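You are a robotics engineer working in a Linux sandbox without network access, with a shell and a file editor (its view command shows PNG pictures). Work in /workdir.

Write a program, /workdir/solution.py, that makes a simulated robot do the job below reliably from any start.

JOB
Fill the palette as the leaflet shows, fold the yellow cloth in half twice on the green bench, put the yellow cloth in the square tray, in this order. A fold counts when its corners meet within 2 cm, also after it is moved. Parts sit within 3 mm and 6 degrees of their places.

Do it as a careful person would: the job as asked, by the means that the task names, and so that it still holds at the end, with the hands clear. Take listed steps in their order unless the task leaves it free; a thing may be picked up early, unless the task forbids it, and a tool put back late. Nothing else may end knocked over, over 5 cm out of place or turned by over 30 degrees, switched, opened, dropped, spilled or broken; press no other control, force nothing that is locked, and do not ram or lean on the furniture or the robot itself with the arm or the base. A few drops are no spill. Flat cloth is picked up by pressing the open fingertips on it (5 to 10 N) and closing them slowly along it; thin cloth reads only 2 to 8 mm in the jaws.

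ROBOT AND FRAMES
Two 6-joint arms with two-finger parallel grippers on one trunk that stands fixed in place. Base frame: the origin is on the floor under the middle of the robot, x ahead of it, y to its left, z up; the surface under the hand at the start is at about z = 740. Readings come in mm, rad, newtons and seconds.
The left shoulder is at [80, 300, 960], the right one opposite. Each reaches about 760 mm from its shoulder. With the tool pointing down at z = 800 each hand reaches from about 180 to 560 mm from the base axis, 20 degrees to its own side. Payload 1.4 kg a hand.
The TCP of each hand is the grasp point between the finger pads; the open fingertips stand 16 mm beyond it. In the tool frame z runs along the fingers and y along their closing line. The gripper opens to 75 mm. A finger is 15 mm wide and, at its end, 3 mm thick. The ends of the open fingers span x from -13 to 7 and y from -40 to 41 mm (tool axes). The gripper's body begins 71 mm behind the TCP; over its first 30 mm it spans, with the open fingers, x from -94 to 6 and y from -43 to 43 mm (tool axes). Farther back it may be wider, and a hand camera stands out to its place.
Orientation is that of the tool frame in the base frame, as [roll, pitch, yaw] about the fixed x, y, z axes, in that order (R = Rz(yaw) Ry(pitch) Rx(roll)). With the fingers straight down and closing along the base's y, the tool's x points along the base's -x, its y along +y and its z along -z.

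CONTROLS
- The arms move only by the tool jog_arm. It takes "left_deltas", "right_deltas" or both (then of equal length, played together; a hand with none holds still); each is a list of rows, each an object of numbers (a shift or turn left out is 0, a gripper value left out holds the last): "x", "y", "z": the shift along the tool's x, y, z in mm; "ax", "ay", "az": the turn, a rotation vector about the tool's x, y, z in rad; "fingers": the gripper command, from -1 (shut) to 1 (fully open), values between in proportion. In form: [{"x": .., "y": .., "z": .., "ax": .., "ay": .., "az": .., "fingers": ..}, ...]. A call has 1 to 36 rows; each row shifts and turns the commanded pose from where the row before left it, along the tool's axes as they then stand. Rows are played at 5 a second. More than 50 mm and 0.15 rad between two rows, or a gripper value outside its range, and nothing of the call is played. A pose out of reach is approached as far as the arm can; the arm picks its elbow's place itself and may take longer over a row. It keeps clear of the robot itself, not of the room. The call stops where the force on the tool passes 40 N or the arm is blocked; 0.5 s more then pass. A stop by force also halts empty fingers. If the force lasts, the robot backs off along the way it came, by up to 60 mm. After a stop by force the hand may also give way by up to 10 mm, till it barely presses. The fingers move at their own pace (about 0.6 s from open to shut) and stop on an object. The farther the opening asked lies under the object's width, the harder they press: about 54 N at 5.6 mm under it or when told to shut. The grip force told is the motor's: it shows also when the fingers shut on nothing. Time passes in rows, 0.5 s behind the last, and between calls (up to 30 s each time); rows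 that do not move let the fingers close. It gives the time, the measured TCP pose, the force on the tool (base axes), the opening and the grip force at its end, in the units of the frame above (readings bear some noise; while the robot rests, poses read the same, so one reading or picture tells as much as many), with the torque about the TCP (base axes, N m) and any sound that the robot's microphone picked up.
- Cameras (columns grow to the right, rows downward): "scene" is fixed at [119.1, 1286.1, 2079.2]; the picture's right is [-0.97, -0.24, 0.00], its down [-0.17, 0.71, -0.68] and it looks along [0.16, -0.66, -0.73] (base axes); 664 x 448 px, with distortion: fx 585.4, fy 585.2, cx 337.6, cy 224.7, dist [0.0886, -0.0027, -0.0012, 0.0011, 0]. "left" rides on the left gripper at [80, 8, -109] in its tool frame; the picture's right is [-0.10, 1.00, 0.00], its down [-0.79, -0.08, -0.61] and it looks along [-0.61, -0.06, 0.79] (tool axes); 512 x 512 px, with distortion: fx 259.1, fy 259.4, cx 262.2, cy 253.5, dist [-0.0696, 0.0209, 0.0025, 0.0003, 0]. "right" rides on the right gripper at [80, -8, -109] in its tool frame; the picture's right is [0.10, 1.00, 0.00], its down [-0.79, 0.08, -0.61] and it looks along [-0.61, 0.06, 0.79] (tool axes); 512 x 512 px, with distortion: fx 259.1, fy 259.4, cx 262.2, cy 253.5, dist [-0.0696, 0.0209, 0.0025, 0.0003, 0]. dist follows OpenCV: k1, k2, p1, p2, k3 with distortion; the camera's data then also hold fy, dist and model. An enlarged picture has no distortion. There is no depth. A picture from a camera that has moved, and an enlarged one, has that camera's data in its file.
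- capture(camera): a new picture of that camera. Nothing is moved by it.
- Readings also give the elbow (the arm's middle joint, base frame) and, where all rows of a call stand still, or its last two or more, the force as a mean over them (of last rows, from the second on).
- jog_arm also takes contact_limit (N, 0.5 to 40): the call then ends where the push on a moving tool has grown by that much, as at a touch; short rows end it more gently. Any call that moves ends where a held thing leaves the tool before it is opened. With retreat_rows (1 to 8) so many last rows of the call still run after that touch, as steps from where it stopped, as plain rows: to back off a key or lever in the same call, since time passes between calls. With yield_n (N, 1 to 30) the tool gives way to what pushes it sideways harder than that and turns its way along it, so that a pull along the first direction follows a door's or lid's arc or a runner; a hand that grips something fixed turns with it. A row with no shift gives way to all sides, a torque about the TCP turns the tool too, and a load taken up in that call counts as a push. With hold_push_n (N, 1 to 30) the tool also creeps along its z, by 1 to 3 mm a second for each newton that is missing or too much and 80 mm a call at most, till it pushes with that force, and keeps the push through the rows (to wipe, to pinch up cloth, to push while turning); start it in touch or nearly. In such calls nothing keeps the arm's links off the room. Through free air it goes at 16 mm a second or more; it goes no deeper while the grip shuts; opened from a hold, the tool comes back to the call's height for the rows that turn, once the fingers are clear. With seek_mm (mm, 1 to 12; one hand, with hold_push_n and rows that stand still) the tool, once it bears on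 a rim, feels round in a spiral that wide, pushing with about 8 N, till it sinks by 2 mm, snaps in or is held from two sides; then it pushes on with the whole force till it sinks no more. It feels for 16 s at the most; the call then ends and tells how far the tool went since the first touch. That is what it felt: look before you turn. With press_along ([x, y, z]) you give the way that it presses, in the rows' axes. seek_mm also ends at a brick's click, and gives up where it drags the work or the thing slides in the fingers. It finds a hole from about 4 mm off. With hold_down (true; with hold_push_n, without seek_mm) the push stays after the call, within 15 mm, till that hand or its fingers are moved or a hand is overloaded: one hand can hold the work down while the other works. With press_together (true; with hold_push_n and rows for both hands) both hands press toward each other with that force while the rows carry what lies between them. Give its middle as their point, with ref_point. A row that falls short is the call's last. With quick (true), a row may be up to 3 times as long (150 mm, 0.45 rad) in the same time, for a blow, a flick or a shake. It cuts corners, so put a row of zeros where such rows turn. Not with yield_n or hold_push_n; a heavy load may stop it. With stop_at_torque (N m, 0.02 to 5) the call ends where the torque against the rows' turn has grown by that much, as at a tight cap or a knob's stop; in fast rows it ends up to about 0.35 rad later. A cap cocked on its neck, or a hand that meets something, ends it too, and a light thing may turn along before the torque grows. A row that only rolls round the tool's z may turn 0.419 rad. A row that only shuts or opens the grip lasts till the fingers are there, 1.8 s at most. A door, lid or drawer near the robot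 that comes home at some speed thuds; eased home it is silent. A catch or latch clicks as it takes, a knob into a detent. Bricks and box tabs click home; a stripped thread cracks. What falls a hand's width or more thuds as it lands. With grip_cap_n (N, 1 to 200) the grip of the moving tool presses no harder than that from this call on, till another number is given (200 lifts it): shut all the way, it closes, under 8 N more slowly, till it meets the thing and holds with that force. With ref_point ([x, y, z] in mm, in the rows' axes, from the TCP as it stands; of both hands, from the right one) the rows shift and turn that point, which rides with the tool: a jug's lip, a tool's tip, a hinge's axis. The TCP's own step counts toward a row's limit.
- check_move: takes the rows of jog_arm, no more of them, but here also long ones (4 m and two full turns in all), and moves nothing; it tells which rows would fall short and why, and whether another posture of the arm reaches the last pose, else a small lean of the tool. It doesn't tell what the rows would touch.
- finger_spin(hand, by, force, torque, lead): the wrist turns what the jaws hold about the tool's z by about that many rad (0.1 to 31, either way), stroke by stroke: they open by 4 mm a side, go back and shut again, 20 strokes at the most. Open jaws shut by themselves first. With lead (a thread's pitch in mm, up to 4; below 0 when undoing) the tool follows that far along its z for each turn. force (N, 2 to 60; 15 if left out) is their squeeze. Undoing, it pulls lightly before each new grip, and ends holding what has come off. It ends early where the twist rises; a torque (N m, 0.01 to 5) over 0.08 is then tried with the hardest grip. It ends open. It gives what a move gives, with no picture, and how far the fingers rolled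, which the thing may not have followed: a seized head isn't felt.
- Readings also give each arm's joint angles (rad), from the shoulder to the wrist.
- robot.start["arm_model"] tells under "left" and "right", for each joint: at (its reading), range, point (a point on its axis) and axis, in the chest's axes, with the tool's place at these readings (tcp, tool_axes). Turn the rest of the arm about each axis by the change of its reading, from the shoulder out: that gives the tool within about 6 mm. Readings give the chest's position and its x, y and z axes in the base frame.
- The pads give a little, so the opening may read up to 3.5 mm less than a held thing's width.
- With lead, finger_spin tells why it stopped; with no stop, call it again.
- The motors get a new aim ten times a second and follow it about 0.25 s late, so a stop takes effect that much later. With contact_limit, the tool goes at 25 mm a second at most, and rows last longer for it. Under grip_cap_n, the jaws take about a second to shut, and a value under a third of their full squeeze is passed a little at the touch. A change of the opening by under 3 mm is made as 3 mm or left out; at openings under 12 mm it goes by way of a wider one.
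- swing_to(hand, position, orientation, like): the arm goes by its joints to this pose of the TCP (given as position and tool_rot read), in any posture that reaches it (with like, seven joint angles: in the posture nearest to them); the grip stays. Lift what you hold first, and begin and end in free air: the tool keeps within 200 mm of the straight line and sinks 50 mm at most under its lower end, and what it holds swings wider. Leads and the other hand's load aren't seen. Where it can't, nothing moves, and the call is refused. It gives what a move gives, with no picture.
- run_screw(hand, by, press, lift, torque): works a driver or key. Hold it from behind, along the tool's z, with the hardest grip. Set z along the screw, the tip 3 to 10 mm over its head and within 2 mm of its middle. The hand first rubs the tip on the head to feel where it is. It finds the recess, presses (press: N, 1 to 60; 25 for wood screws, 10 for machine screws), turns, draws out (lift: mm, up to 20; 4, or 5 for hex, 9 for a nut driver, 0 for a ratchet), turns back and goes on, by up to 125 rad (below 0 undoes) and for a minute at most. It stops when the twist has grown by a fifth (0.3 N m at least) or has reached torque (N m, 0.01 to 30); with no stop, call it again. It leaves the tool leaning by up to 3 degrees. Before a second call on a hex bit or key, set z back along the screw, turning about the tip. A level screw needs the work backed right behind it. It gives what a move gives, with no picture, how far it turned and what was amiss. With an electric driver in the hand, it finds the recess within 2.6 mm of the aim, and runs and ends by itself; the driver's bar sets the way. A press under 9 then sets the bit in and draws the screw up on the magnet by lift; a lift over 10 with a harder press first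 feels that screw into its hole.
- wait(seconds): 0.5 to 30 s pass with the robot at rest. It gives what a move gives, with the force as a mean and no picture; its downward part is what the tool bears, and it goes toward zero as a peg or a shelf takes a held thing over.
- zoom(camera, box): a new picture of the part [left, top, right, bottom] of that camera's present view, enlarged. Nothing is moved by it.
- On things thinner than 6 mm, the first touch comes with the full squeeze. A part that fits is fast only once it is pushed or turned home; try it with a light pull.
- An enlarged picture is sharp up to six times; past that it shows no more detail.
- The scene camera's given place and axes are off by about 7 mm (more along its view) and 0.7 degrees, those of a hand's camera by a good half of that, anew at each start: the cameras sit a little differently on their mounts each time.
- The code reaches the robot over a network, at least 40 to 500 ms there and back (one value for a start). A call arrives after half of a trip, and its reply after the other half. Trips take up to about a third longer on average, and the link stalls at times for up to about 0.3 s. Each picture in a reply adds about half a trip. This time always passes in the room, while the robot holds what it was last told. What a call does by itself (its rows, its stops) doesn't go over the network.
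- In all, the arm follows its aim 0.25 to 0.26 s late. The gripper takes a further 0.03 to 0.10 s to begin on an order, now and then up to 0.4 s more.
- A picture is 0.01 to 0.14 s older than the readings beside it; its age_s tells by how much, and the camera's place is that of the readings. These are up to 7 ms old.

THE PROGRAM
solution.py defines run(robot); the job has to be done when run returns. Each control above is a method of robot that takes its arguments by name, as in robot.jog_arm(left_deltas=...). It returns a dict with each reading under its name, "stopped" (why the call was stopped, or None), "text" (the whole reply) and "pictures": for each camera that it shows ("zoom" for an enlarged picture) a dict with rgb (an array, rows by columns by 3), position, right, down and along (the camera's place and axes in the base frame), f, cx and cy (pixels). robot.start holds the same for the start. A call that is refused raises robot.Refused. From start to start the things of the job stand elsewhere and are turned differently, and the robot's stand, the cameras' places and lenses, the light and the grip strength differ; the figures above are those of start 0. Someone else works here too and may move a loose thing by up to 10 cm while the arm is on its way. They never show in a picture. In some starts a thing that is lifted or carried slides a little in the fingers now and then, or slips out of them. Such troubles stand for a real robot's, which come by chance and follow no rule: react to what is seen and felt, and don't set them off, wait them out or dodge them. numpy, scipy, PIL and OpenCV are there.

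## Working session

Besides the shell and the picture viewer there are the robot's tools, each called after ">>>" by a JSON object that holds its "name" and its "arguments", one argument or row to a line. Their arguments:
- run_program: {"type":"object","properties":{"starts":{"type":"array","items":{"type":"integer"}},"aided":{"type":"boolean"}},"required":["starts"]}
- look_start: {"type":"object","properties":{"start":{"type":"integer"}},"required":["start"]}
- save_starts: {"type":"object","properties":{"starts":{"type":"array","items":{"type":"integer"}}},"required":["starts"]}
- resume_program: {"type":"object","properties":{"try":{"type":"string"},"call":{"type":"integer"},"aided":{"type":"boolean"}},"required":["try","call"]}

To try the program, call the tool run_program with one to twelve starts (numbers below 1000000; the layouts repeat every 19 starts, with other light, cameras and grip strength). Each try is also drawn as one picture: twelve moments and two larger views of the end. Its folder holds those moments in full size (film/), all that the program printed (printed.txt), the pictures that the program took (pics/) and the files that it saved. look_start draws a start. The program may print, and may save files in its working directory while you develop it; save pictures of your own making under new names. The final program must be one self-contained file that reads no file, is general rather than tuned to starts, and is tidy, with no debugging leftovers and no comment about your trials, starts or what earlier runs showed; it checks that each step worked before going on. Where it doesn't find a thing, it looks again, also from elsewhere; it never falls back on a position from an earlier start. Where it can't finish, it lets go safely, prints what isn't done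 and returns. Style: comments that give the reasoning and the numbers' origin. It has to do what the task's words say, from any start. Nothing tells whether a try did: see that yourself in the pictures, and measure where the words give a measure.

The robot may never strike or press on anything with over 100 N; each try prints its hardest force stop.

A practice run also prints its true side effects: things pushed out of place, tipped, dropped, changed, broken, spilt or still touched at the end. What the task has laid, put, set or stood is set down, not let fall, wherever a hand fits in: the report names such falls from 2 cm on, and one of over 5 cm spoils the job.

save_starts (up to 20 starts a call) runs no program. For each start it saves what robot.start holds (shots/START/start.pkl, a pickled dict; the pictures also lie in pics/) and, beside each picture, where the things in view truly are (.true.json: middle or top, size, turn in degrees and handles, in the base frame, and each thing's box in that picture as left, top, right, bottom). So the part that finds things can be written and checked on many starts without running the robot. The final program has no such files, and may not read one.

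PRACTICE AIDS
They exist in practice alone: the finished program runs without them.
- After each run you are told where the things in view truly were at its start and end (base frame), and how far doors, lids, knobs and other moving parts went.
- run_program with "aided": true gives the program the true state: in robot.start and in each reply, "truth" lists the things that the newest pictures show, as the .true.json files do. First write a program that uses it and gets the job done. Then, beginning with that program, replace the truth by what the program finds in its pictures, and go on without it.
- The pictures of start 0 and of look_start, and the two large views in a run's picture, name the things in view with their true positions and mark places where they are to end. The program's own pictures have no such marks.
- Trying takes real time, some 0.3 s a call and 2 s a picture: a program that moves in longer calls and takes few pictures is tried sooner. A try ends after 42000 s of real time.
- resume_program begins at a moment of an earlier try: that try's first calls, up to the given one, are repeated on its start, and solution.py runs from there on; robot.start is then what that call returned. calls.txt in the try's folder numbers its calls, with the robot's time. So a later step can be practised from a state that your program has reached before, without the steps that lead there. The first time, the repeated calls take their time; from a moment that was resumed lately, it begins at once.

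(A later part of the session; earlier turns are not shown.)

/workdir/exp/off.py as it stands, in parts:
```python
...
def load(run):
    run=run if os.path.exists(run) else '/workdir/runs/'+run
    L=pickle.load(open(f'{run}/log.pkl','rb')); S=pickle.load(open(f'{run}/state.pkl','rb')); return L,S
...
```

View /workdir/v/a.png

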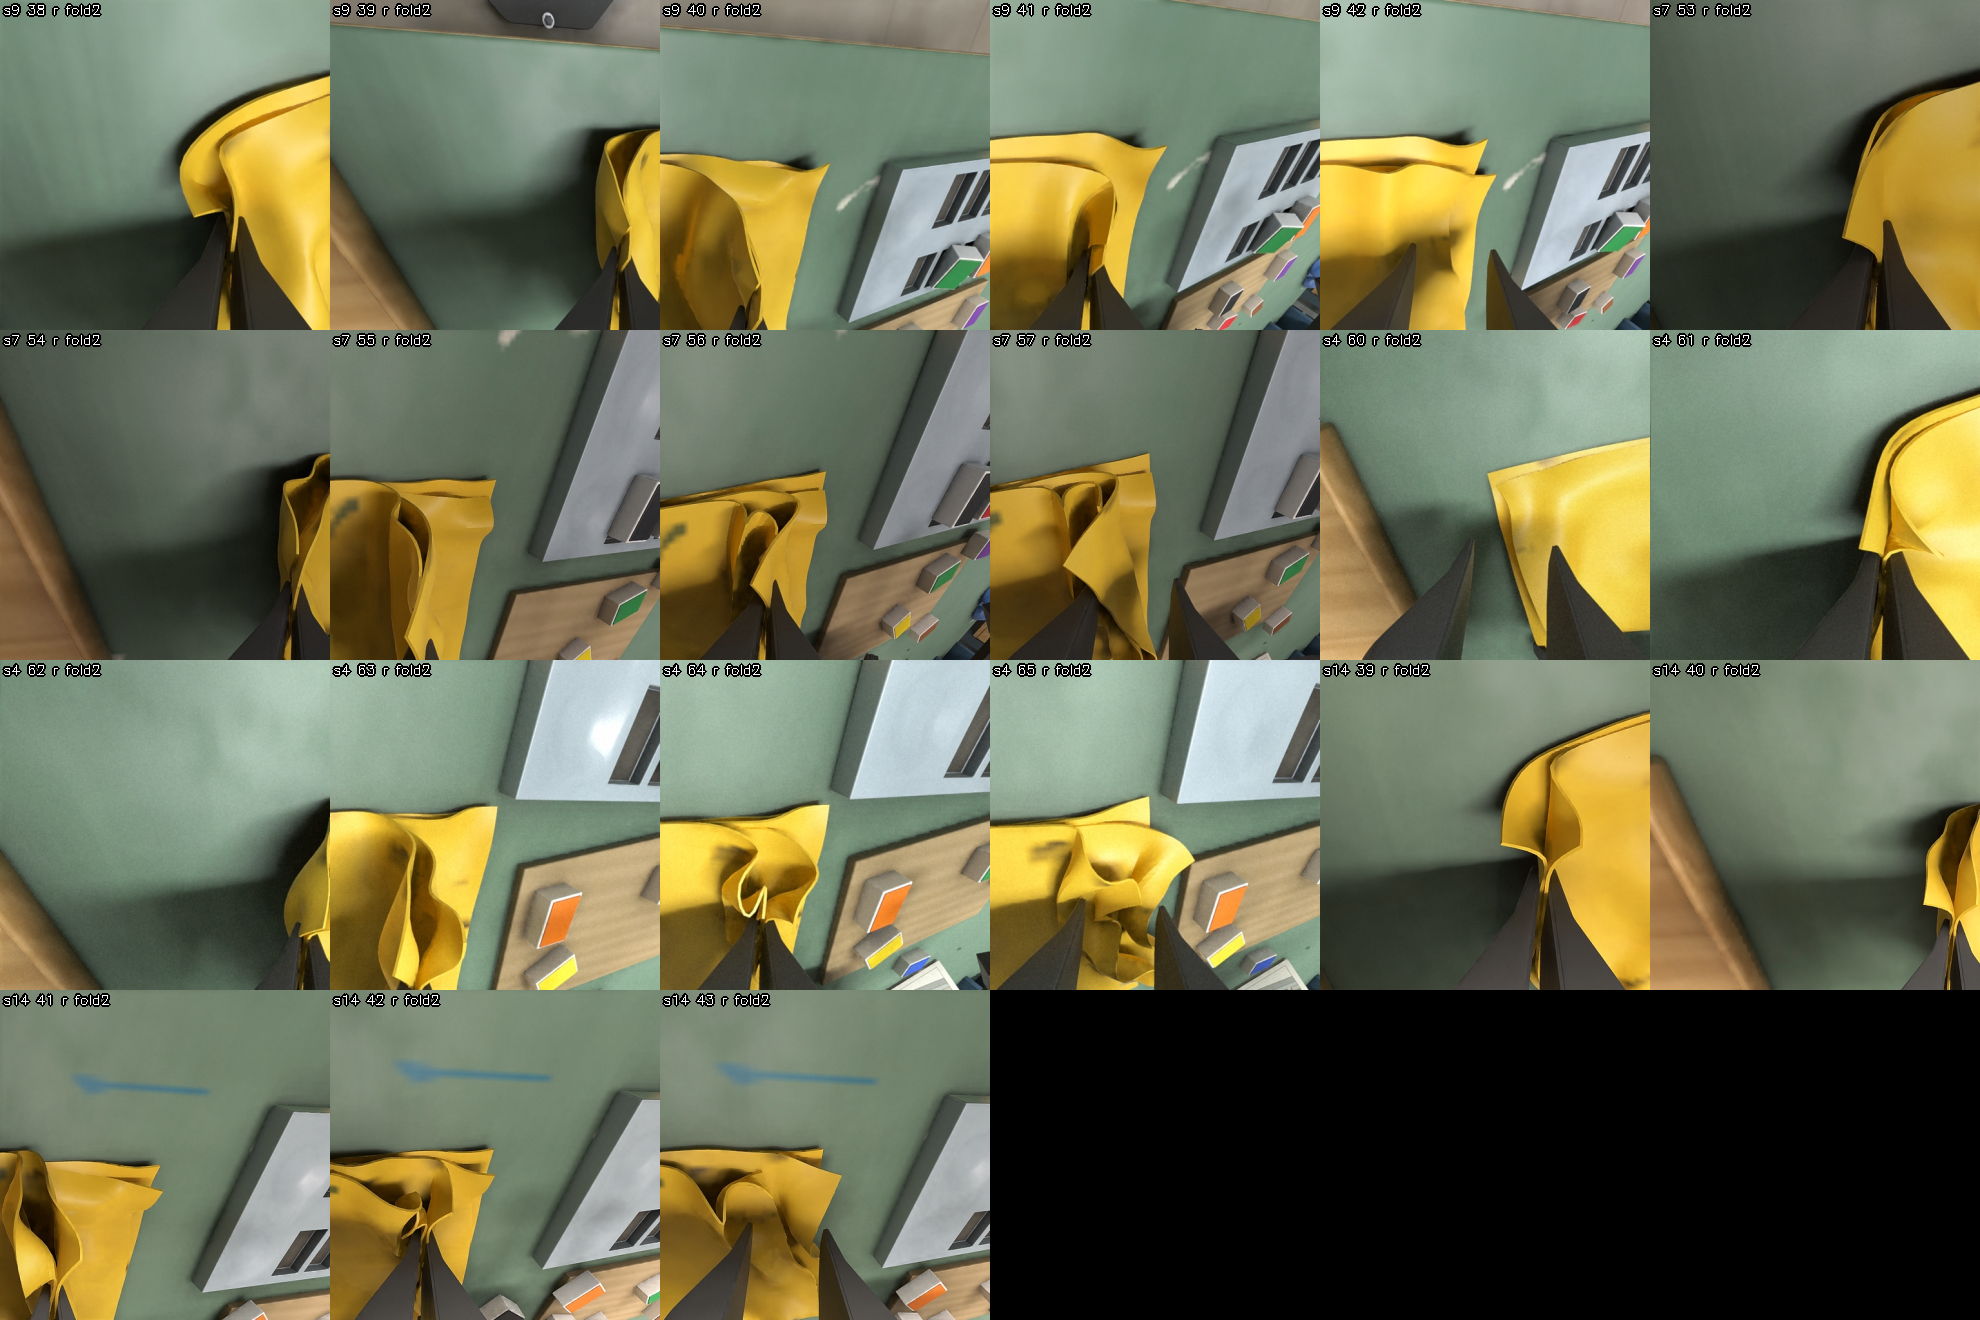

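```bash
cd /workdir; python3 - <<'E'
import pickle,numpy as np
L=pickle.load(open('/workdir/exp/lay.pkl','rb'))
print(L[0]['green bench']); print(L[0]['pan board']); print(L[0]['china palette'])
for k in range(19):
    t=L[k]; b=t['green bench']; p=t['china palette']; w=t['pan board']
    g=lambda o:o.get('centre') or o.get('top') 
    print(k,'bench',{x:b[x] for x in b if x not in('name','box','size')},'pal',g(p),p['yaw'],'board',g(w),w['yaw'],'tray',g(t['square tray']))
E
sed -n 1,140p src/10_base.py
```

```text
{'name': 'green bench', 'top': [550.0, 250.0, 740.0], 'size': [1380.0, 800.0], 'yaw': -90.0}
{'name': 'pan board', 'centre': [415.0, 330.0, 744.0], 'size': [240.0, 140.0, 9.0], 'yaw': -90.0, 'tilt': 0, 'foot_top_z': [740.0, 749.0], 'box': [211, 182, 365, 258]}
{'name': 'china palette', 'centre': [254.0, 324.0, 748.0], 'size': [200.0, 120.0, 16.0], 'yaw': -87.0, 'tilt': 0, 'foot_top_z': [740.0, 756.0], 'box': [200, 62, 370, 174]}
0 bench {'top': [550.0, 250.0, 740.0], 'yaw': -90.0} pal [254.0, 324.0, 748.0] -87.0 board [415.0, 330.0, 744.0] -90.0 tray [305.0, -291.0, 755.0]
1 bench {'top': [600.0, 300.0, 740.0], 'yaw': -90.0} pal [305.0, 370.0, 748.0] -90.0 board [465.0, 380.0, 744.0] -90.0 tray [333.0, -149.0, 755.0]
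2 bench {'top': [600.0, 300.0, 740.0], 'yaw': -90.0} pal [308.0, 375.0, 748.0] -95.0 board [465.0, 380.0, 744.0] -90.0 tray [325.0, -214.0, 755.0]
3 bench {'top': [600.0, 300.0, 740.0], 'yaw': -90.0} pal [309.0, 356.0, 748.0] -91.0 board [465.0, 380.0, 744.0] -90.0 tray [329.0, -214.0, 755.0]
4 bench {'top': [550.0, 200.0, 740.0], 'yaw': -90.0} pal [256.0, 243.0, 748.0] -97.0 board [415.0, 280.0, 744.0] -90.0 tray [307.0, -304.0, 755.0]
5 bench {'top': [550.0, 300.0, 740.0], 'yaw': -90.0} pal [253.0, 338.0, 748.0] -92.0 board [415.0, 380.0, 744.0] -90.0 tray [299.0, -238.0, 755.0]
6 bench {'top': [600.0, 300.0, 740.0], 'yaw': -90.0} pal [308.0, 319.0, 748.0] -83.0 board [465.0, 380.0, 744.0] -90.0 tray [339.0, -134.0, 755.0]
7 bench {'top': [550.0, 250.0, 740.0], 'yaw': -90.0} pal [255.0, 320.0, 748.0] -90.0 board [413.0, 334.0, 744.0] -91.0 tray [301.0, -227.0, 755.0]
8 bench {'top': [550.0, 200.0, 740.0], 'yaw': -90.0} pal [255.0, 270.0, 748.0] -90.0 board [415.0, 280.0, 744.0] -90.0 tray [298.0, -308.0, 755.0]
9 bench {'top': [650.0, 300.0, 740.0], 'yaw': -90.0} pal [354.0, 339.0, 748.0] -90.0 board [515.0, 380.0, 744.0] -90.0 tray [395.0, -236.0, 755.0]
10 bench {'top': [650.0, 250.0, 740.0], 'yaw': -90.0} pal [360.0, 318.0, 748.0] -90.0 board [515.0, 330.0, 744.0] -90.0 tray [422.0, -273.0, 755.0]
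11 bench {'top': [550.0, 250.0, 740.0], 'yaw': -90.0} pal [255.0, 320.0, 748.0] -90.0 board [415.0, 330.0, 744.0] -90.0 tray [295.0, -272.0, 755.0]
12 bench {'top': [550.0, 200.0, 740.0], 'yaw': -90.0} pal [255.0, 270.0, 748.0] -90.0 board [415.0, 280.0, 744.0] -90.0 tray [292.0, -349.0, 755.0]
13 bench {'top': [550.0, 350.0, 740.0], 'yaw': -90.0} pal [255.0, 420.0, 748.0] -90.0 board [415.0, 430.0, 744.0] -90.0 tray [283.0, -150.0, 755.0]
14 bench {'top': [600.0, 350.0, 740.0], 'yaw': -90.0} pal [305.0, 358.0, 748.0] -90.0 board [465.0, 430.0, 744.0] -90.0 tray [352.0, -205.0, 755.0]
15 bench {'top': [550.0, 300.0, 740.0], 'yaw': -90.0} pal [254.0, 374.0, 748.0] -88.0 board [415.0, 380.0, 744.0] -90.0 tray [303.0, -166.0, 755.0]
16 bench {'top': [650.0, 250.0, 740.0], 'yaw': -90.0} pal [355.0, 309.0, 748.0] -91.0 board [516.0, 337.0, 744.0] -95.0 tray [412.0, -235.0, 755.0]
17 bench {'top': [600.0, 300.0, 740.0], 'yaw': -90.0} pal [309.0, 359.0, 748.0] -91.0 board [465.0, 380.0, 744.0] -90.0 tray [351.0, -249.0, 755.0]
18 bench {'top': [650.0, 250.0, 740.0], 'yaw': -90.0} pal [355.0, 256.0, 748.0] -82.0 board [515.0, 330.0, 744.0] -90.0 tray [397.0, -210.0, 755.0]
import cv2
import numpy as np
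from scipy import ndimage
from scipy.optimize import least_squares
from scipy.spatial.transform import Rotation

# Lengths are in mm and angles in rad. A pose is a 4 x 4 matrix in the base frame.
DEG = np.pi / 180
UP = np.array([0.0, 0.0, 1.0])
BENCH = 740.0  # height of the bench top; the calibration takes it as its datum


class GiveUp(Exception):
    """A step can't be done."""


class Disturbed(Exception):
    """A move didn't run as planned; the step has to look again and start over."""


# ------------------------------------------------------------------ geometry

def rot_x(a):
    c, s = np.cos(a), np.sin(a)
    return np.array([[1, 0, 0], [0, c, -s], [0, s, c]])


def rot_y(a):
    c, s = np.cos(a), np.sin(a)
    return np.array([[c, 0, s], [0, 1, 0], [-s, 0, c]])


def rot_z(a):
    c, s = np.cos(a), np.sin(a)
    return np.array([[c, -s, 0], [s, c, 0], [0, 0, 1]])


def rot(vector):
    return cv2.Rodrigues(np.array(vector, float))[0]


def rot_vector(R):
    return Rotation.from_matrix(R).as_rotvec()


def pose(p=(0, 0, 0), R=np.eye(3)):
    T = np.eye(4)
    T[:3, :3], T[:3, 3] = R, p
    return T


def inverse(T):
    return pose(-T[:3, :3].T @ T[:3, 3], T[:3, :3].T)


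def apply(T, points):
    return np.asarray(points, float) @ T[:3, :3].T + T[:3, 3]


def shifted(T, by):
    return pose(T[:3, 3] + by, T[:3, :3])


def norm(v):
    return np.linalg.norm(v, axis=-1)


def unit(v):
    v = np.asarray(v, float)
    return v / np.maximum(norm(v), 1e-9)[..., None]


def heading(v):
    return np.arctan2(v[1], v[0])


def level(angle):
    """The level unit vector with that heading."""
    return np.array([np.cos(angle), np.sin(angle), 0.0])


def wrap(angle):
    return (angle + np.pi) % (2 * np.pi) - np.pi


def at_height(xy, z):
    return np.array([xy[0], xy[1], z], float)


def hand_down(yaw, lean=0.0, toward=None):
    """Fingers down with the camera looking along `yaw`, then leant so that they point `toward` a heading."""
    toward = yaw if toward is None else toward
    return rot_z(toward) @ rot_y(-lean) @ rot_z(yaw - toward) @ rot_y(np.pi)


# ------------------------------------------------------------------ the arms

# Link lengths of robot.start["arm_model"], brought to zero angles. Joints: base yaw, three
# parallel pitches, wrist yaw, roll. The left arm is the mirror image of the right one.
UPPER_ARM, FOREARM, WRIST, SHOULDER_OUT = 264.0, np.array([-60.0, 0, 245.0]), 74.0, 20.0
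WRIST_TO_TCP = np.array([44.0, 0, 166.3])
# The joints' ranges. The arm is straight at an elbow angle of 0.24 rad; near that it jitters and may flip.
JOINT_LOW = np.array([-2.5, -1.53, 0.45, -1.53, -1.53, -2.05])
JOINT_HIGH = np.array([2.5, 2.05, 3.05, 1.53, 1.53, 2.05])
ROW_MM, ROW_RAD, CALL_ROWS = 45.0, 0.135, 36  # just inside the limits of jog_arm
ROW_JOINT = 0.16  # what a joint follows in one row without falling behind
STIFFNESS = np.array([80, 80, 80, 10, 10, 10.0])  # N m/rad, from the torque that is read for a joint's lag
JAW = 75.0
# What the calibration expects of an arm (see Arm.set_errors), and the spread about it.
USUAL_ERRORS = np.r_[np.zeros(6), np.array([0.3, 0.1, 0.9]) * DEG, np.zeros(9)]
ERROR_SPREAD = np.r_[np.array([0.7, 0.6, 0.6, 2.0, 2.0, 3.0, 0.3, 0.3, 0.3]) * DEG,
                     np.full(3, 4.0), np.full(3, 0.4 * DEG), np.full(3, 4.0)]


def hand_points(opening):
    """Outermost points of a hand (tool axes): four of the fingertips, then finger roots, camera and wrist motors."""
    tip, root = opening / 2 + 2.5, max(43, opening / 2 + 30)
    return np.array([[x, side * y, z] for x, y, z in
                     [(6, tip, 16), (-4, tip, 16), (10, root, -68), (-94, root, -68), (98, 22, -95), (98, 22, -130),
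                      (-95, 45, -170), (5, 45, -170), (-95, 45, -280), (5, 45, -280)] for side in (-1, 1)], float)


class Arm:
    """Kinematics of one arm, and the map between the poses that are read and the true ones."""

    def __init__(self, name, start):
        self.name = name
        self.side = 1 if name == "left" else -1
        self.base = np.array([60.0, 300.0 * self.side, 960.0])
        self.update(start)
        self.aim = self.read                # the commanded pose, in the terms of the readings
        self.opening = self.width           # the commanded opening
        self.given_mount = inverse(self.read) @ camera_pose(start["pictures"][name])
        self.white_balance = np.ones(3, np.float32)
        self.set_errors(USUAL_ERRORS)
        self.lens = View(start["pictures"][name], self)

    def update(self, reply):
        turn = Rotation.from_euler("xyz", reply[self.name + "_tool_rot"]).as_matrix()
        self.read = pose(reply[self.name + "_position"], turn)
```

```bash
cd /workdir; for s in 0 13 17; do echo "=== $s"; grep -v -e "doubt" -e "^  sight" -e "shove" runs/049_start$s/notes.txt | sed 's/array//g; s/  */ /g' | cut -c1-170 | grep -v -e "^ laid" -e "^ sight" -e "^ near" -e "^ over" -e "^ tips"; done | head -150
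```

```text
=== 0
room [404. 30. 740.] tray [ 301. -294. 745.] 0.13 goal [ 371. -309. 745.] true [305.0, -291.0, 755.0] end -450
room [404. 30. 740.] tray [ 361. -315. 745.] 0.0 goal [ 371. -315. 745.] true [366.0, -311.0, 755.0] end -450
cleared 3
SEEN [[321, 6, 741], [405, -57, 741], [456, -59, 741], [457, 156, 741]] d [ 51 105 150 202 215 219] 0.27 791.0
 area 0.28 True [257.4 148.5 257.4 148.5] call 62 log 16 t 76.7
TAKE [('left', True, 1.5, 3, 1), ('right', False, 1.1, 2, 14)]
 pinch right slid [-0.6 1.2 -1. ] w 1.8 1.8 lean 0.35 yaw 92 held [11.9 -0.9 11.7]
 pinch left slid [12. -8. 3.6] w 1.8 1.8 lean 0.35 yaw -39 held [15.3 1.8 10.1]
 hang [[282, 172, 771], [297, -119, 785], [306, -135, 1057], [304, 177, 1053]] d [273 283 292 312 399 420] 0.12 1066.0
 half 147 154 [14, 39]
SEEN [[274, 184, 742], [289, -126, 741], [593, -113, 758], [576, 183, 742]] d [297 302 305 310 422 436] 0.93 762.0
 area 0.97 True [316.5 319.8 316.5 319.8] call 108 log 22 t 135.5
TAKE [('left', True, 1.0, 0, 2), ('right', True, 1.0, 1, 3)]
 pinch left slid [ 9.4 -0.2 2.5] w 2.4 2.4 lean 0.0 yaw -88 held [-4.9 1.7 -2. ]
 pinch right slid [11.7 3.8 -0.3] w 2.4 2.1 lean 0.14 yaw 92 held [28.2 7.1 10.5]
 hang [[281, 157, 1071], [273, -116, 1054], [294, -128, 774], [292, 175, 772]] d [274 281 300 303 406 412] 0.1 1071.0
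 half 131 130 [26, 28]
 back L1 [275, 172, 752] 2-1 [160, -14, 117] | L4 [284, -138, 741] 3-4 [145, 15, 110] d [199, 183] top 869.0 log 24
DROPPED L1 [267, 174, 751] 2-1 [15, -20, 21] | L4 [272, -142, 741] 3-4 [10, 5, 6] d [33, 13] top 772.0 log 28
SEEN L1 [267, 174, 751] 2-1 [15, -20, 21] | L4 [272, -142, 741] 3-4 [10, 5, 6] d [33, 13] top 772.0 log 36
 area 0.52 True [320.5 155.8 320.5 155.8] call 175 log 36 t 214.1
FOLD1 L1 [267, 174, 751] 2-1 [15, -20, 21] | L4 [272, -142, 741] 3-4 [10, 5, 6] d [33, 13] top 772.0 log 36
TAKE [('left', False, 0.0, 3, 12), ('right', False, 0.0, 2, 7)]
 pinch left slid [-0.1 1.2 3.3] w 2.1 2.1 lean 0.0 yaw -88 held [ 17.5 -24.3 1.5]
 pinch right slid [ 2.9 -0. 0.7] w 5.2 5.2 lean 0.07 yaw 92 held [12.9 32.2 20.9]
 hang [[273, 188, 1052], [294, -114, 1023], [305, -122, 1021], [266, 73, 844]] d [ 14 238 260 266 304 313] 0.18 1069.0
 half 143 154 [29, 30]
SEEN [[490, 186, 763], [509, -111, 743], [539, -124, 744], [388, 54, 749]] d [ 33 167 205 233 298 314] 0.39 783.0
 area 0.41 True [321.2 190.4 321.2 190.4] call 215 log 42 t 270.3
TAKE [('left', True, 1.5, 3, 9), ('right', True, 1.4, 1, 18)]
 pinch left slid [12. -4.6 4. ] w 2.1 2.1 lean 0.28 yaw -34 held [13.2 3. -1.3]
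 pinch right slid [12. 8.6 3.7] w 3.5 3.1 lean 0.63 yaw 95 held [24.5 -9.3 -0.1]
 hang [[567, 150, 961], [489, -74, 1033], [512, -83, 1011], [500, 157, 1063]] d [ 33 122 233 245 246 248] 0.22 1074.0
 half 113 122 [38, 33]
SEEN [[382, 154, 758], [241, -71, 747], [253, -62, 741], [232, 166, 746]] d [ 16 151 229 237 252 266] 0.46 789.0
 area 0.47 True [302.4 209.7 302.4 209.7] call 257 log 48 t 336.0
TAKE [('left', True, 1.3, 0, 70), ('right', True, 1.5, 2, 125)]
 pinch left slid [ 3.3 -1.3 4. ] w 0.0 0.0 lean 0.21 yaw -111 held [ 26.4 -50.7 -3.1]
 pinch left slid [ 5.2 -1.1 4.5] w 2.4 2.4 lean 0.14 yaw -111 held [ 41.4 -41.9 4.4]
 pinch right slid [4.1 2.7 0.7] w 2.4 2.4 lean 0.21 yaw 90 held [-31.2 96.9 29.6]
 hang [[288, 199, 1005], [281, -98, 929], [331, -137, 918], [305, 133, 849]] d [ 64 170 246 280 307 350] 0.13 1070.0
 half 131 131 [24, 28]
SEEN [[484, 207, 756], [463, -100, 741], [512, -132, 745], [406, 125, 751]] d [ 59 113 232 278 308 340] 0.37 769.0
 area 0.39 True [343.4 146.3 343.4 146.3] call 310 log 55 t 411.0
TAKE [('left', True, 1.0, 3, 11), ('right', True, 1.3, 1, 24)]
 pinch left slid [ 23.1 -12.9 4.4] w 1.8 1.8 lean 0.63 yaw -71 held [ 15.9 3. -26.3]
 pinch right slid [13.5 4.7 -0.5] w 3.1 3.1 lean 0.14 yaw 89 held [16.3 -1.6 13.8]
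 hang [[554, 143, 928], [507, -104, 1048], [402, 4, 866], [502, 176, 1076]] d [160 215 236 279 281 289] 0.3 1076.0
 half 117 120 [45, 30]
SEEN [[409, 137, 750], [259, -88, 741], [294, 33, 741], [254, 178, 746]] d [126 150 155 160 266 271] 0.42 780.0
 area 0.43 True [291.4 227.5 291.4 227.5] call 353 log 61 t 468.1
TAKE [('left', True, 1.5, 0, 78), ('right', True, 0.9, 1, 91)]
 pinch left slid [ 8.5 -3.5 2.7] w 2.4 2.4 lean 0.07 yaw -123 held [ 32.3 -38.4 6.7]
 pinch right slid [ 1.2 3.2 -0.1] w 3.1 3.1 lean 0.28 yaw 67 held [10.6 66.8 23.6]
 hang [[286, 183, 1007], [298, -90, 969], [288, -85, 930], [276, 118, 824]] d [ 41 194 229 255 276 279] 0.17 1076.0
 half 129 131 [23, 28]
SEEN [[494, 182, 741], [488, -92, 747], [472, -110, 741], [366, 111, 748]] d [ 25 147 237 245 274 293] 0.41 785.0
 area 0.44 True [305.1 200.4 305.1 200.4] call 392 log 67 t 534.5
TAKE [('left', True, 1.5, 3, 8), ('right', True, 1.1, 2, 12)]
 pinch left slid [17.8 -8.8 4.3] w 2.1 2.1 lean 0.42 yaw -70 held [ 3.4 1.5 -9.3]
 pinch right slid [15.4 4.8 0.5] w 3.1 3.1 lean 0.07 yaw 93 held [11.5 -1.6 12.9]
 hang [[559, 124, 907], [504, -100, 1052], [449, -1, 851], [498, 157, 1072]] d [176 179 231 258 272 276] 0.22 1073.0
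 half 121 123 [39, 29]
=== 13
room [439. 50. 740.] tray [ 283. -156. 745.] 0.05 goal [ 371. -286. 745.] true [283.0, -150.0, 755.0] end -351
room [439. 50. 740.] tray [ 370. -291. 745.] 0.0 goal [ 371. -283. 745.] true [370.0, -287.0, 755.0] end -348
cleared 0
SEEN [[350, 165, 741], [386, 59, 741], [440, 40, 741], [502, 245, 741]] d [ 57 112 154 172 214 219] 0.27 802.0
 area 0.27 True [247.2 164.5 247.2 164.5] call 49 log 16 t 53.2
TAKE [('left', True, 1.5, 3, 5), ('right', False, 1.5, 2, 5)]
 pinch right slid [5.6 5.1 0.4] w 2.4 2.4 lean 0.63 yaw 58 held [12.2 -1.8 8.9]
 pinch left slid [ 6.1 -2.9 0.9] w 2.0 2.0 lean 0.28 yaw -62 held [14.7 -1.4 -4.9]
 hang [[304, 172, 791], [362, -51, 818], [340, -94, 1056], [335, 185, 1069]] d [232 243 279 280 346 377] 0.11 1091.0
 half 126 154 [20, 30]
SEEN [[320, 197, 742], [352, -17, 741], [590, -71, 741], [573, 199, 746]] d [216 244 253 271 309 380] 0.74 784.0
 area 0.78 True [302. 293. 302. 293.] call 91 log 22 t 115.8
TAKE [('left', True, 1.0, 0, 2)]
 pinch left slid [13.2 -1.6 0.5] w 2.4 2.4 lean 0.0 yaw -92 held [29. -1.6 11.7]
 peeled [[360, 296, 851], [370, 130, 741], [539, -43, 741], [540, 267, 741]] d [199 213 218 242 310 399] 0.59 876.0
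 guess [324.7 71.1 740. ] [] log 23
 peeled [[364, 347, 850], [373, 182, 741], [499, -27, 741], [537, 275, 742]] d [189 198 216 244 304 412] 0.55 876.0
 guess [324.8 121.6 740. ] [] log 25
TROUBLE no second corner comes out of the cloth [('spread', 2132), ('take_near_edge', 2124), ('peel', 2103)]
SEEN [[461, 39, 772], [331, -15, 741], [514, -23, 741], [335, 155, 741]] d [ 87 144 170 174 183 252] 0.32 789.0
 area 0.33 True [182.8 213.5 182.8 213.5] call 133 log 31 t 192.0
TAKE [('left', True, 1.5, 3, 2), ('right', True, 1.5, 1, 2)]
 pinch left slid [15.2 -8.5 3.1] w 2.0 2.0 lean 0.42 yaw -89 held [12.9 -0.8 -2.6]
 pinch right slid [17.4 18. 1.6] w 2.4 2.4 lean 0.63 yaw 84 held [ 8.2 -1. -0.7]
 hang [[381, 53, 847], [282, -72, 1064], [324, 40, 840], [284, 188, 1067]] d [ 59 254 260 269 274 276] 0.24 1075.0
 half 117 118 [34, 45]
 back L1 [584, 42, 746] 2-1 [-151, 150, 117] | L4 [541, 28, 741] 3-4 [-109, -106, 120] d [243, 194] top 872.0 log 33
 back L1 [584, 33, 744] 2-1 [-151, 159, 117] | L4 [541, 30, 741] 3-4 [-108, -107, 120] d [249, 194] top 872.0 log 34
SEEN [[494, 27, 741], [238, -98, 742], [447, 34, 741], [258, 168, 772]] d [ 48 234 247 268 277 285] 0.48 784.0
 area 0.49 True [266.6 279.8 266.6 279.8] call 201 log 43 t 287.1
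TAKE [('left', True, 1.5, 0, 5), ('right', True, 0.7, 1, 6)]
 pinch left slid [ 2.9 -2.5 2.2] w 2.0 2.0 lean 0.35 yaw -138 held [18.8 -0.3 1.2]
 pinch right slid [ 2.9 8.4 -0.6] w 2.2 2.2 lean 0.07 yaw -16 held [ 21.2 -26.4 24.5]
 hang [[340, 192, 1063], [362, -81, 1036], [330, -112, 768], [341, 190, 773]] d [272 275 290 302 378 424] 0.08 1069.0
 half 121 131 [24, 27]
SEEN [[599, 193, 745], [609, -108, 741], [294, -122, 743], [294, 185, 756]] d [301 305 307 315 430 438] 0.98 756.0
 area 1.02 True [312.6 318.4 312.6 318.4] call 244 log 49 t 350.6
TAKE [('left', True, 1.0, 3, 16), ('right', True, 1.0, 2, 4)]
 pinch left slid [1.2 0.9 1.4] w 3.3 3.1 lean 0.0 yaw -90 held [ 9.4 -1.6 6.1]
 pinch right slid [11.4 5.9 0.2] w 2.2 2.2 lean 0.21 yaw 90 held [7.1 7.1 3.4]
 hang [[550, 229, 791], [533, -81, 774], [525, -79, 1060], [533, 190, 1064]] d [269 276 286 311 397 410] 0.11 1073.0
 half 129 130 [24, 31]
=== 17
room [439. 30. 740.] tray [ 355. -252. 745.] 0.18 goal [ 371. -309. 745.] true [351.0, -249.0, 755.0] end -399
room [439. 30. 740.] tray [ 373. -312. 745.] 0.0 goal [ 371. -312. 745.] true [368.0, -309.0, 755.0] end -399
cleared 0
SEEN [[380, 107, 741], [446, 21, 741], [498, 16, 741], [501, 206, 755]] d [ 52 108 149 157 191 194] 0.24 794.0
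 area 0.24 True [158.9 228.8 158.9 228.8] call 48 log 16 t 48.1
TAKE [('left', False, 0.7, 3, 18), ('right', False, 1.5, 2, 4)]
 call 57 jog_arm stopped in row 8 (left hand): the held thing left the tool; the commanded pose is now the measured one [('stopped in row 8 (left hand)', 'the held thing 
 pinch left slid [-3.2 -1.5 2.7] w 7.2 7.0 lean 0.42 yaw -94 held [ 5.7 -2.2 5.1]
 pinch right slid [ 2. 2.6 -0.4] w 2.2 2.2 lean 0.42 yaw 77 held [12.6 -0.3 10.8]
 hang [[344, 90, 803], [337, 3, 769], [335, -95, 1058], [337, 151, 1053]] d [ 94 246 257 305 315 320] 0.09 1094.0
 half 119 154 [15, 16]
SEEN [[358, 55, 741], [307, -13, 741], [609, -84, 746], [586, 154, 746]] d [ 85 239 249 287 310 325] 0.65 788.0
 area 0.69 True [231.4 313.8 231.4 313.8] call 92 log 22 t 107.5
TAKE [('right', True, 1.0, 1, 3)]
 pinch right slid [8.2 0.6 1.2] w 2.4 2.4 lean 0.0 yaw 79 held [25.7 6.9 16.4]
 peeled [[437, -88, 741], [346, -218, 847], [540, -186, 745], [513, 123, 746]] d [142 191 222 224 310 393] 0.54 874.0
 guess [317.4 0.2 740. ] [] log 23
 peeled [[443, -103, 741], [346, -241, 848], [539, -194, 744], [490, 112, 745]] d [132 200 220 224 310 395] 0.52 875.0
 guess [317.8 -25.2 740. ] [] log 25
TROUBLE no second corner comes out of the cloth [('spread', 2132), ('take_near_edge', 2124), ('peel', 2103)]
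SEEN [[333, 1, 741], [519, -24, 754], [297, -95, 742], [524, 90, 741]] d [103 115 188 211 233 293] 0.32 802.0
 area 0.33 True [168.5 269.1 168.5 269.1] call 147 log 35 t 184.3
TAKE [('left', True, 1.4, 0, 73), ('right', False, 0.9, 2, 4)]
 pinch right slid [1.9 1.7 3.9] w 2.0 2.0 lean 0.63 yaw 44 held [14.4 1.6 10.6]
 pinch left slid [ 8.7 -17.1 7.7] w 2.0 2.0 lean 0.63 yaw -78 held [-17. -9.4 40.6]
 hang [[517, 154, 1047], [597, 23, 859], [535, -150, 1052], [521, 92, 857]] d [103 200 243 266 305 311] 0.19 1065.0
 half 154 154 [16, 44]
SEEN [[263, 147, 751], [475, 18, 756], [281, -145, 741], [412, 89, 741]] d [ 96 160 248 254 268 293] 0.36 790.0
 area 0.36 True [267.1 268.7 267.1 268.7] call 190 log 41 t 250.4
TAKE [('left', True, 1.3, 1, 17), ('right', False, 1.4, 2, 3)]
 call 200 jog_arm stopped in row 6 (right hand): the held thing left the tool; the commanded pose is now the measured one [('stopped in row 6 (right hand)', 'the held thi
 pinch right slid [2.4 1.9 2.2] w 2.4 2.4 lean 0.28 yaw 66 held [14.9 1. 14.2]
 pinch left slid [ 7.3 -3. 3.3] w 2.0 1.8 lean 0.14 yaw -151 held [17.5 1.2 -0.4]
 hang [[246, 151, 810], [339, 175, 1066], [334, -115, 1052], [353, -89, 784]] d [264 270 273 290 370 387] 0.12 1075.0
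 half 131 154 [16, 20]
SEEN [[296, 203, 741], [605, 188, 749], [585, -106, 741], [327, -105, 743]] d [258 295 309 310 404 423] 0.87 768.0
 area 0.92 True [308. 314. 308. 314.] call 233 log 47 t 311.0
TAKE [('left', True, 1.0, 0, 2), ('right', True, 1.0, 3, 5)]
 pinch left slid [2. 1.1 3.6] w 2.4 2.4 lean 0.0 yaw -84 held [25.9 -4.8 18.1]
 pinch right slid [11.2 6.3 2.2] w 2.2 2.2 lean 0.21 yaw 96 held [-8.2 0.1 2.2]
 hang [[274, 186, 1054], [280, 180, 785], [275, -125, 775], [278, -87, 1069]] d [269 273 296 305 390 418] 0.11 1069.0
 half 128 130 [24, 30]
```

```bash
cd /workdir; python3 exp/rounds.py 049 0,13,17,4 300; sed -n 235,247p src/70_fold.py; cat exp/cl.py
```

```text
        half = np.clip(self.span() / 2 - 8, 80, most)
        middle = np.mean([tips_of(arm.pose) for arm in rig.arms], axis=0)
        rig.move_both({arm: [above(arm, BENCH + 70, arm.pose)] for arm in rig.arms}, step=25)
        self.carry(half, (np.clip(middle[0], 330, 430), 190), (x, SIDE + 5), step=35)
        # The joints give about 1.5 mm a newton, so hands that stay 5 mm behind pull with some 3 N.
        while half - self.span() / 2 < 5.5 and half < most:
            half = min(half + 13, most)
            self.carry(half, (x, SIDE + 5))
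        report('  hang'); note('  half', round(self.span() / 2), round(most), [round(h.aside) for h in holds])  #dev
        return min(half, self.span() / 2 + 1)

    # ---- spreading

def report(tag):
    C=own(); t=TRUTH['yellow cloth']; D=sorted(norm(C[i]-C[j]) for i in range(4) for j in range(i))
    note(tag,C.astype(int).tolist(),'d',np.round(D).astype(int),t['lies_open'],t['top_z'])
    return D
def DEV_PANS(points):
    return np.any([norm(points[...,:2]-t['centre'][:2])<18 for k,t in TRUTH.items() if 'paint' in k],axis=0)
def see(F,mid):
    F.cloth=c=see_cloth(F.rig,mid); f=c.frame(); report('SEEN')
    note('  area %.2f'%(c.area/SIDE**2),c.whole,norm(f-np.roll(f,1,0)),'call',F.rig.robot.calls,'log',len(LOG),'t',F.rig.robot.time)
    for k in c.corners: note('    ',k.point[:2],'h %.0f doubt %.1f true %.0f'%(k.height,k.doubt,norm(own()[:,:2]-k.point[:2]).min()))
    return c
import json
RNG=np.random.default_rng(START+1000*int(os.path.basename(os.getcwd())[:3]) if START>=0 else 0)
def DEV_PINCH(layers,corner):
    o,w=[[(-6,42),(8,32),(8,44)],[(-10,46),(8,40)],None,[(-12,62),(8,50)]][layers-1][RNG.integers(3 if layers==1 else 2)]
    return o,w,float(RNG.choice([5,9]))
def DEV_TRIAL(arm,corner,point,inward,**k):
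    C=own(); s=np.sign(arm.pose[:3,1]@inward) or 1; H=apply(inverse(arm.pose),C)*[1,s,1]; H=H[np.argsort(norm(H))][:k['layers']]
    k=dict(k,tag=TAG[0],arm=arm.name[0],x=point[0],y=point[1],doubt=corner.doubt,w1=arm.width,log=len(LOG)-1)
    k={a:(round(float(b),1) if not isinstance(b,str) else b) for a,b in k.items()}; k['held']=H.round().astype(int).tolist()
    print(json.dumps(k),file=open('trials.txt','a')); note('  pinch',k['arm'],k['outer'],k['open'],k['force'],'w',k['w0'],k['w1'],k['held'])
class TrueCorner:
    def __init__(s,p,mid): s.point=at_height(p,BENCH); s.inward=unit(at_height(mid-p,0)); s.height=0; s.doubt=0
def true_flat():
    C=own(); S=norm(C-np.roll(C,1,0)); m=C.mean(0)
    if S.min()<275 or TRUTH['yellow cloth']['lies_open']<0.92 or C[:,2].max()>756: return None
    C=sorted(C,key=lambda c:heading(c-m))
    return [TrueCorner(c,m) for c in C] if abs(heading(C[1]-C[0]))<0.3 else None
```

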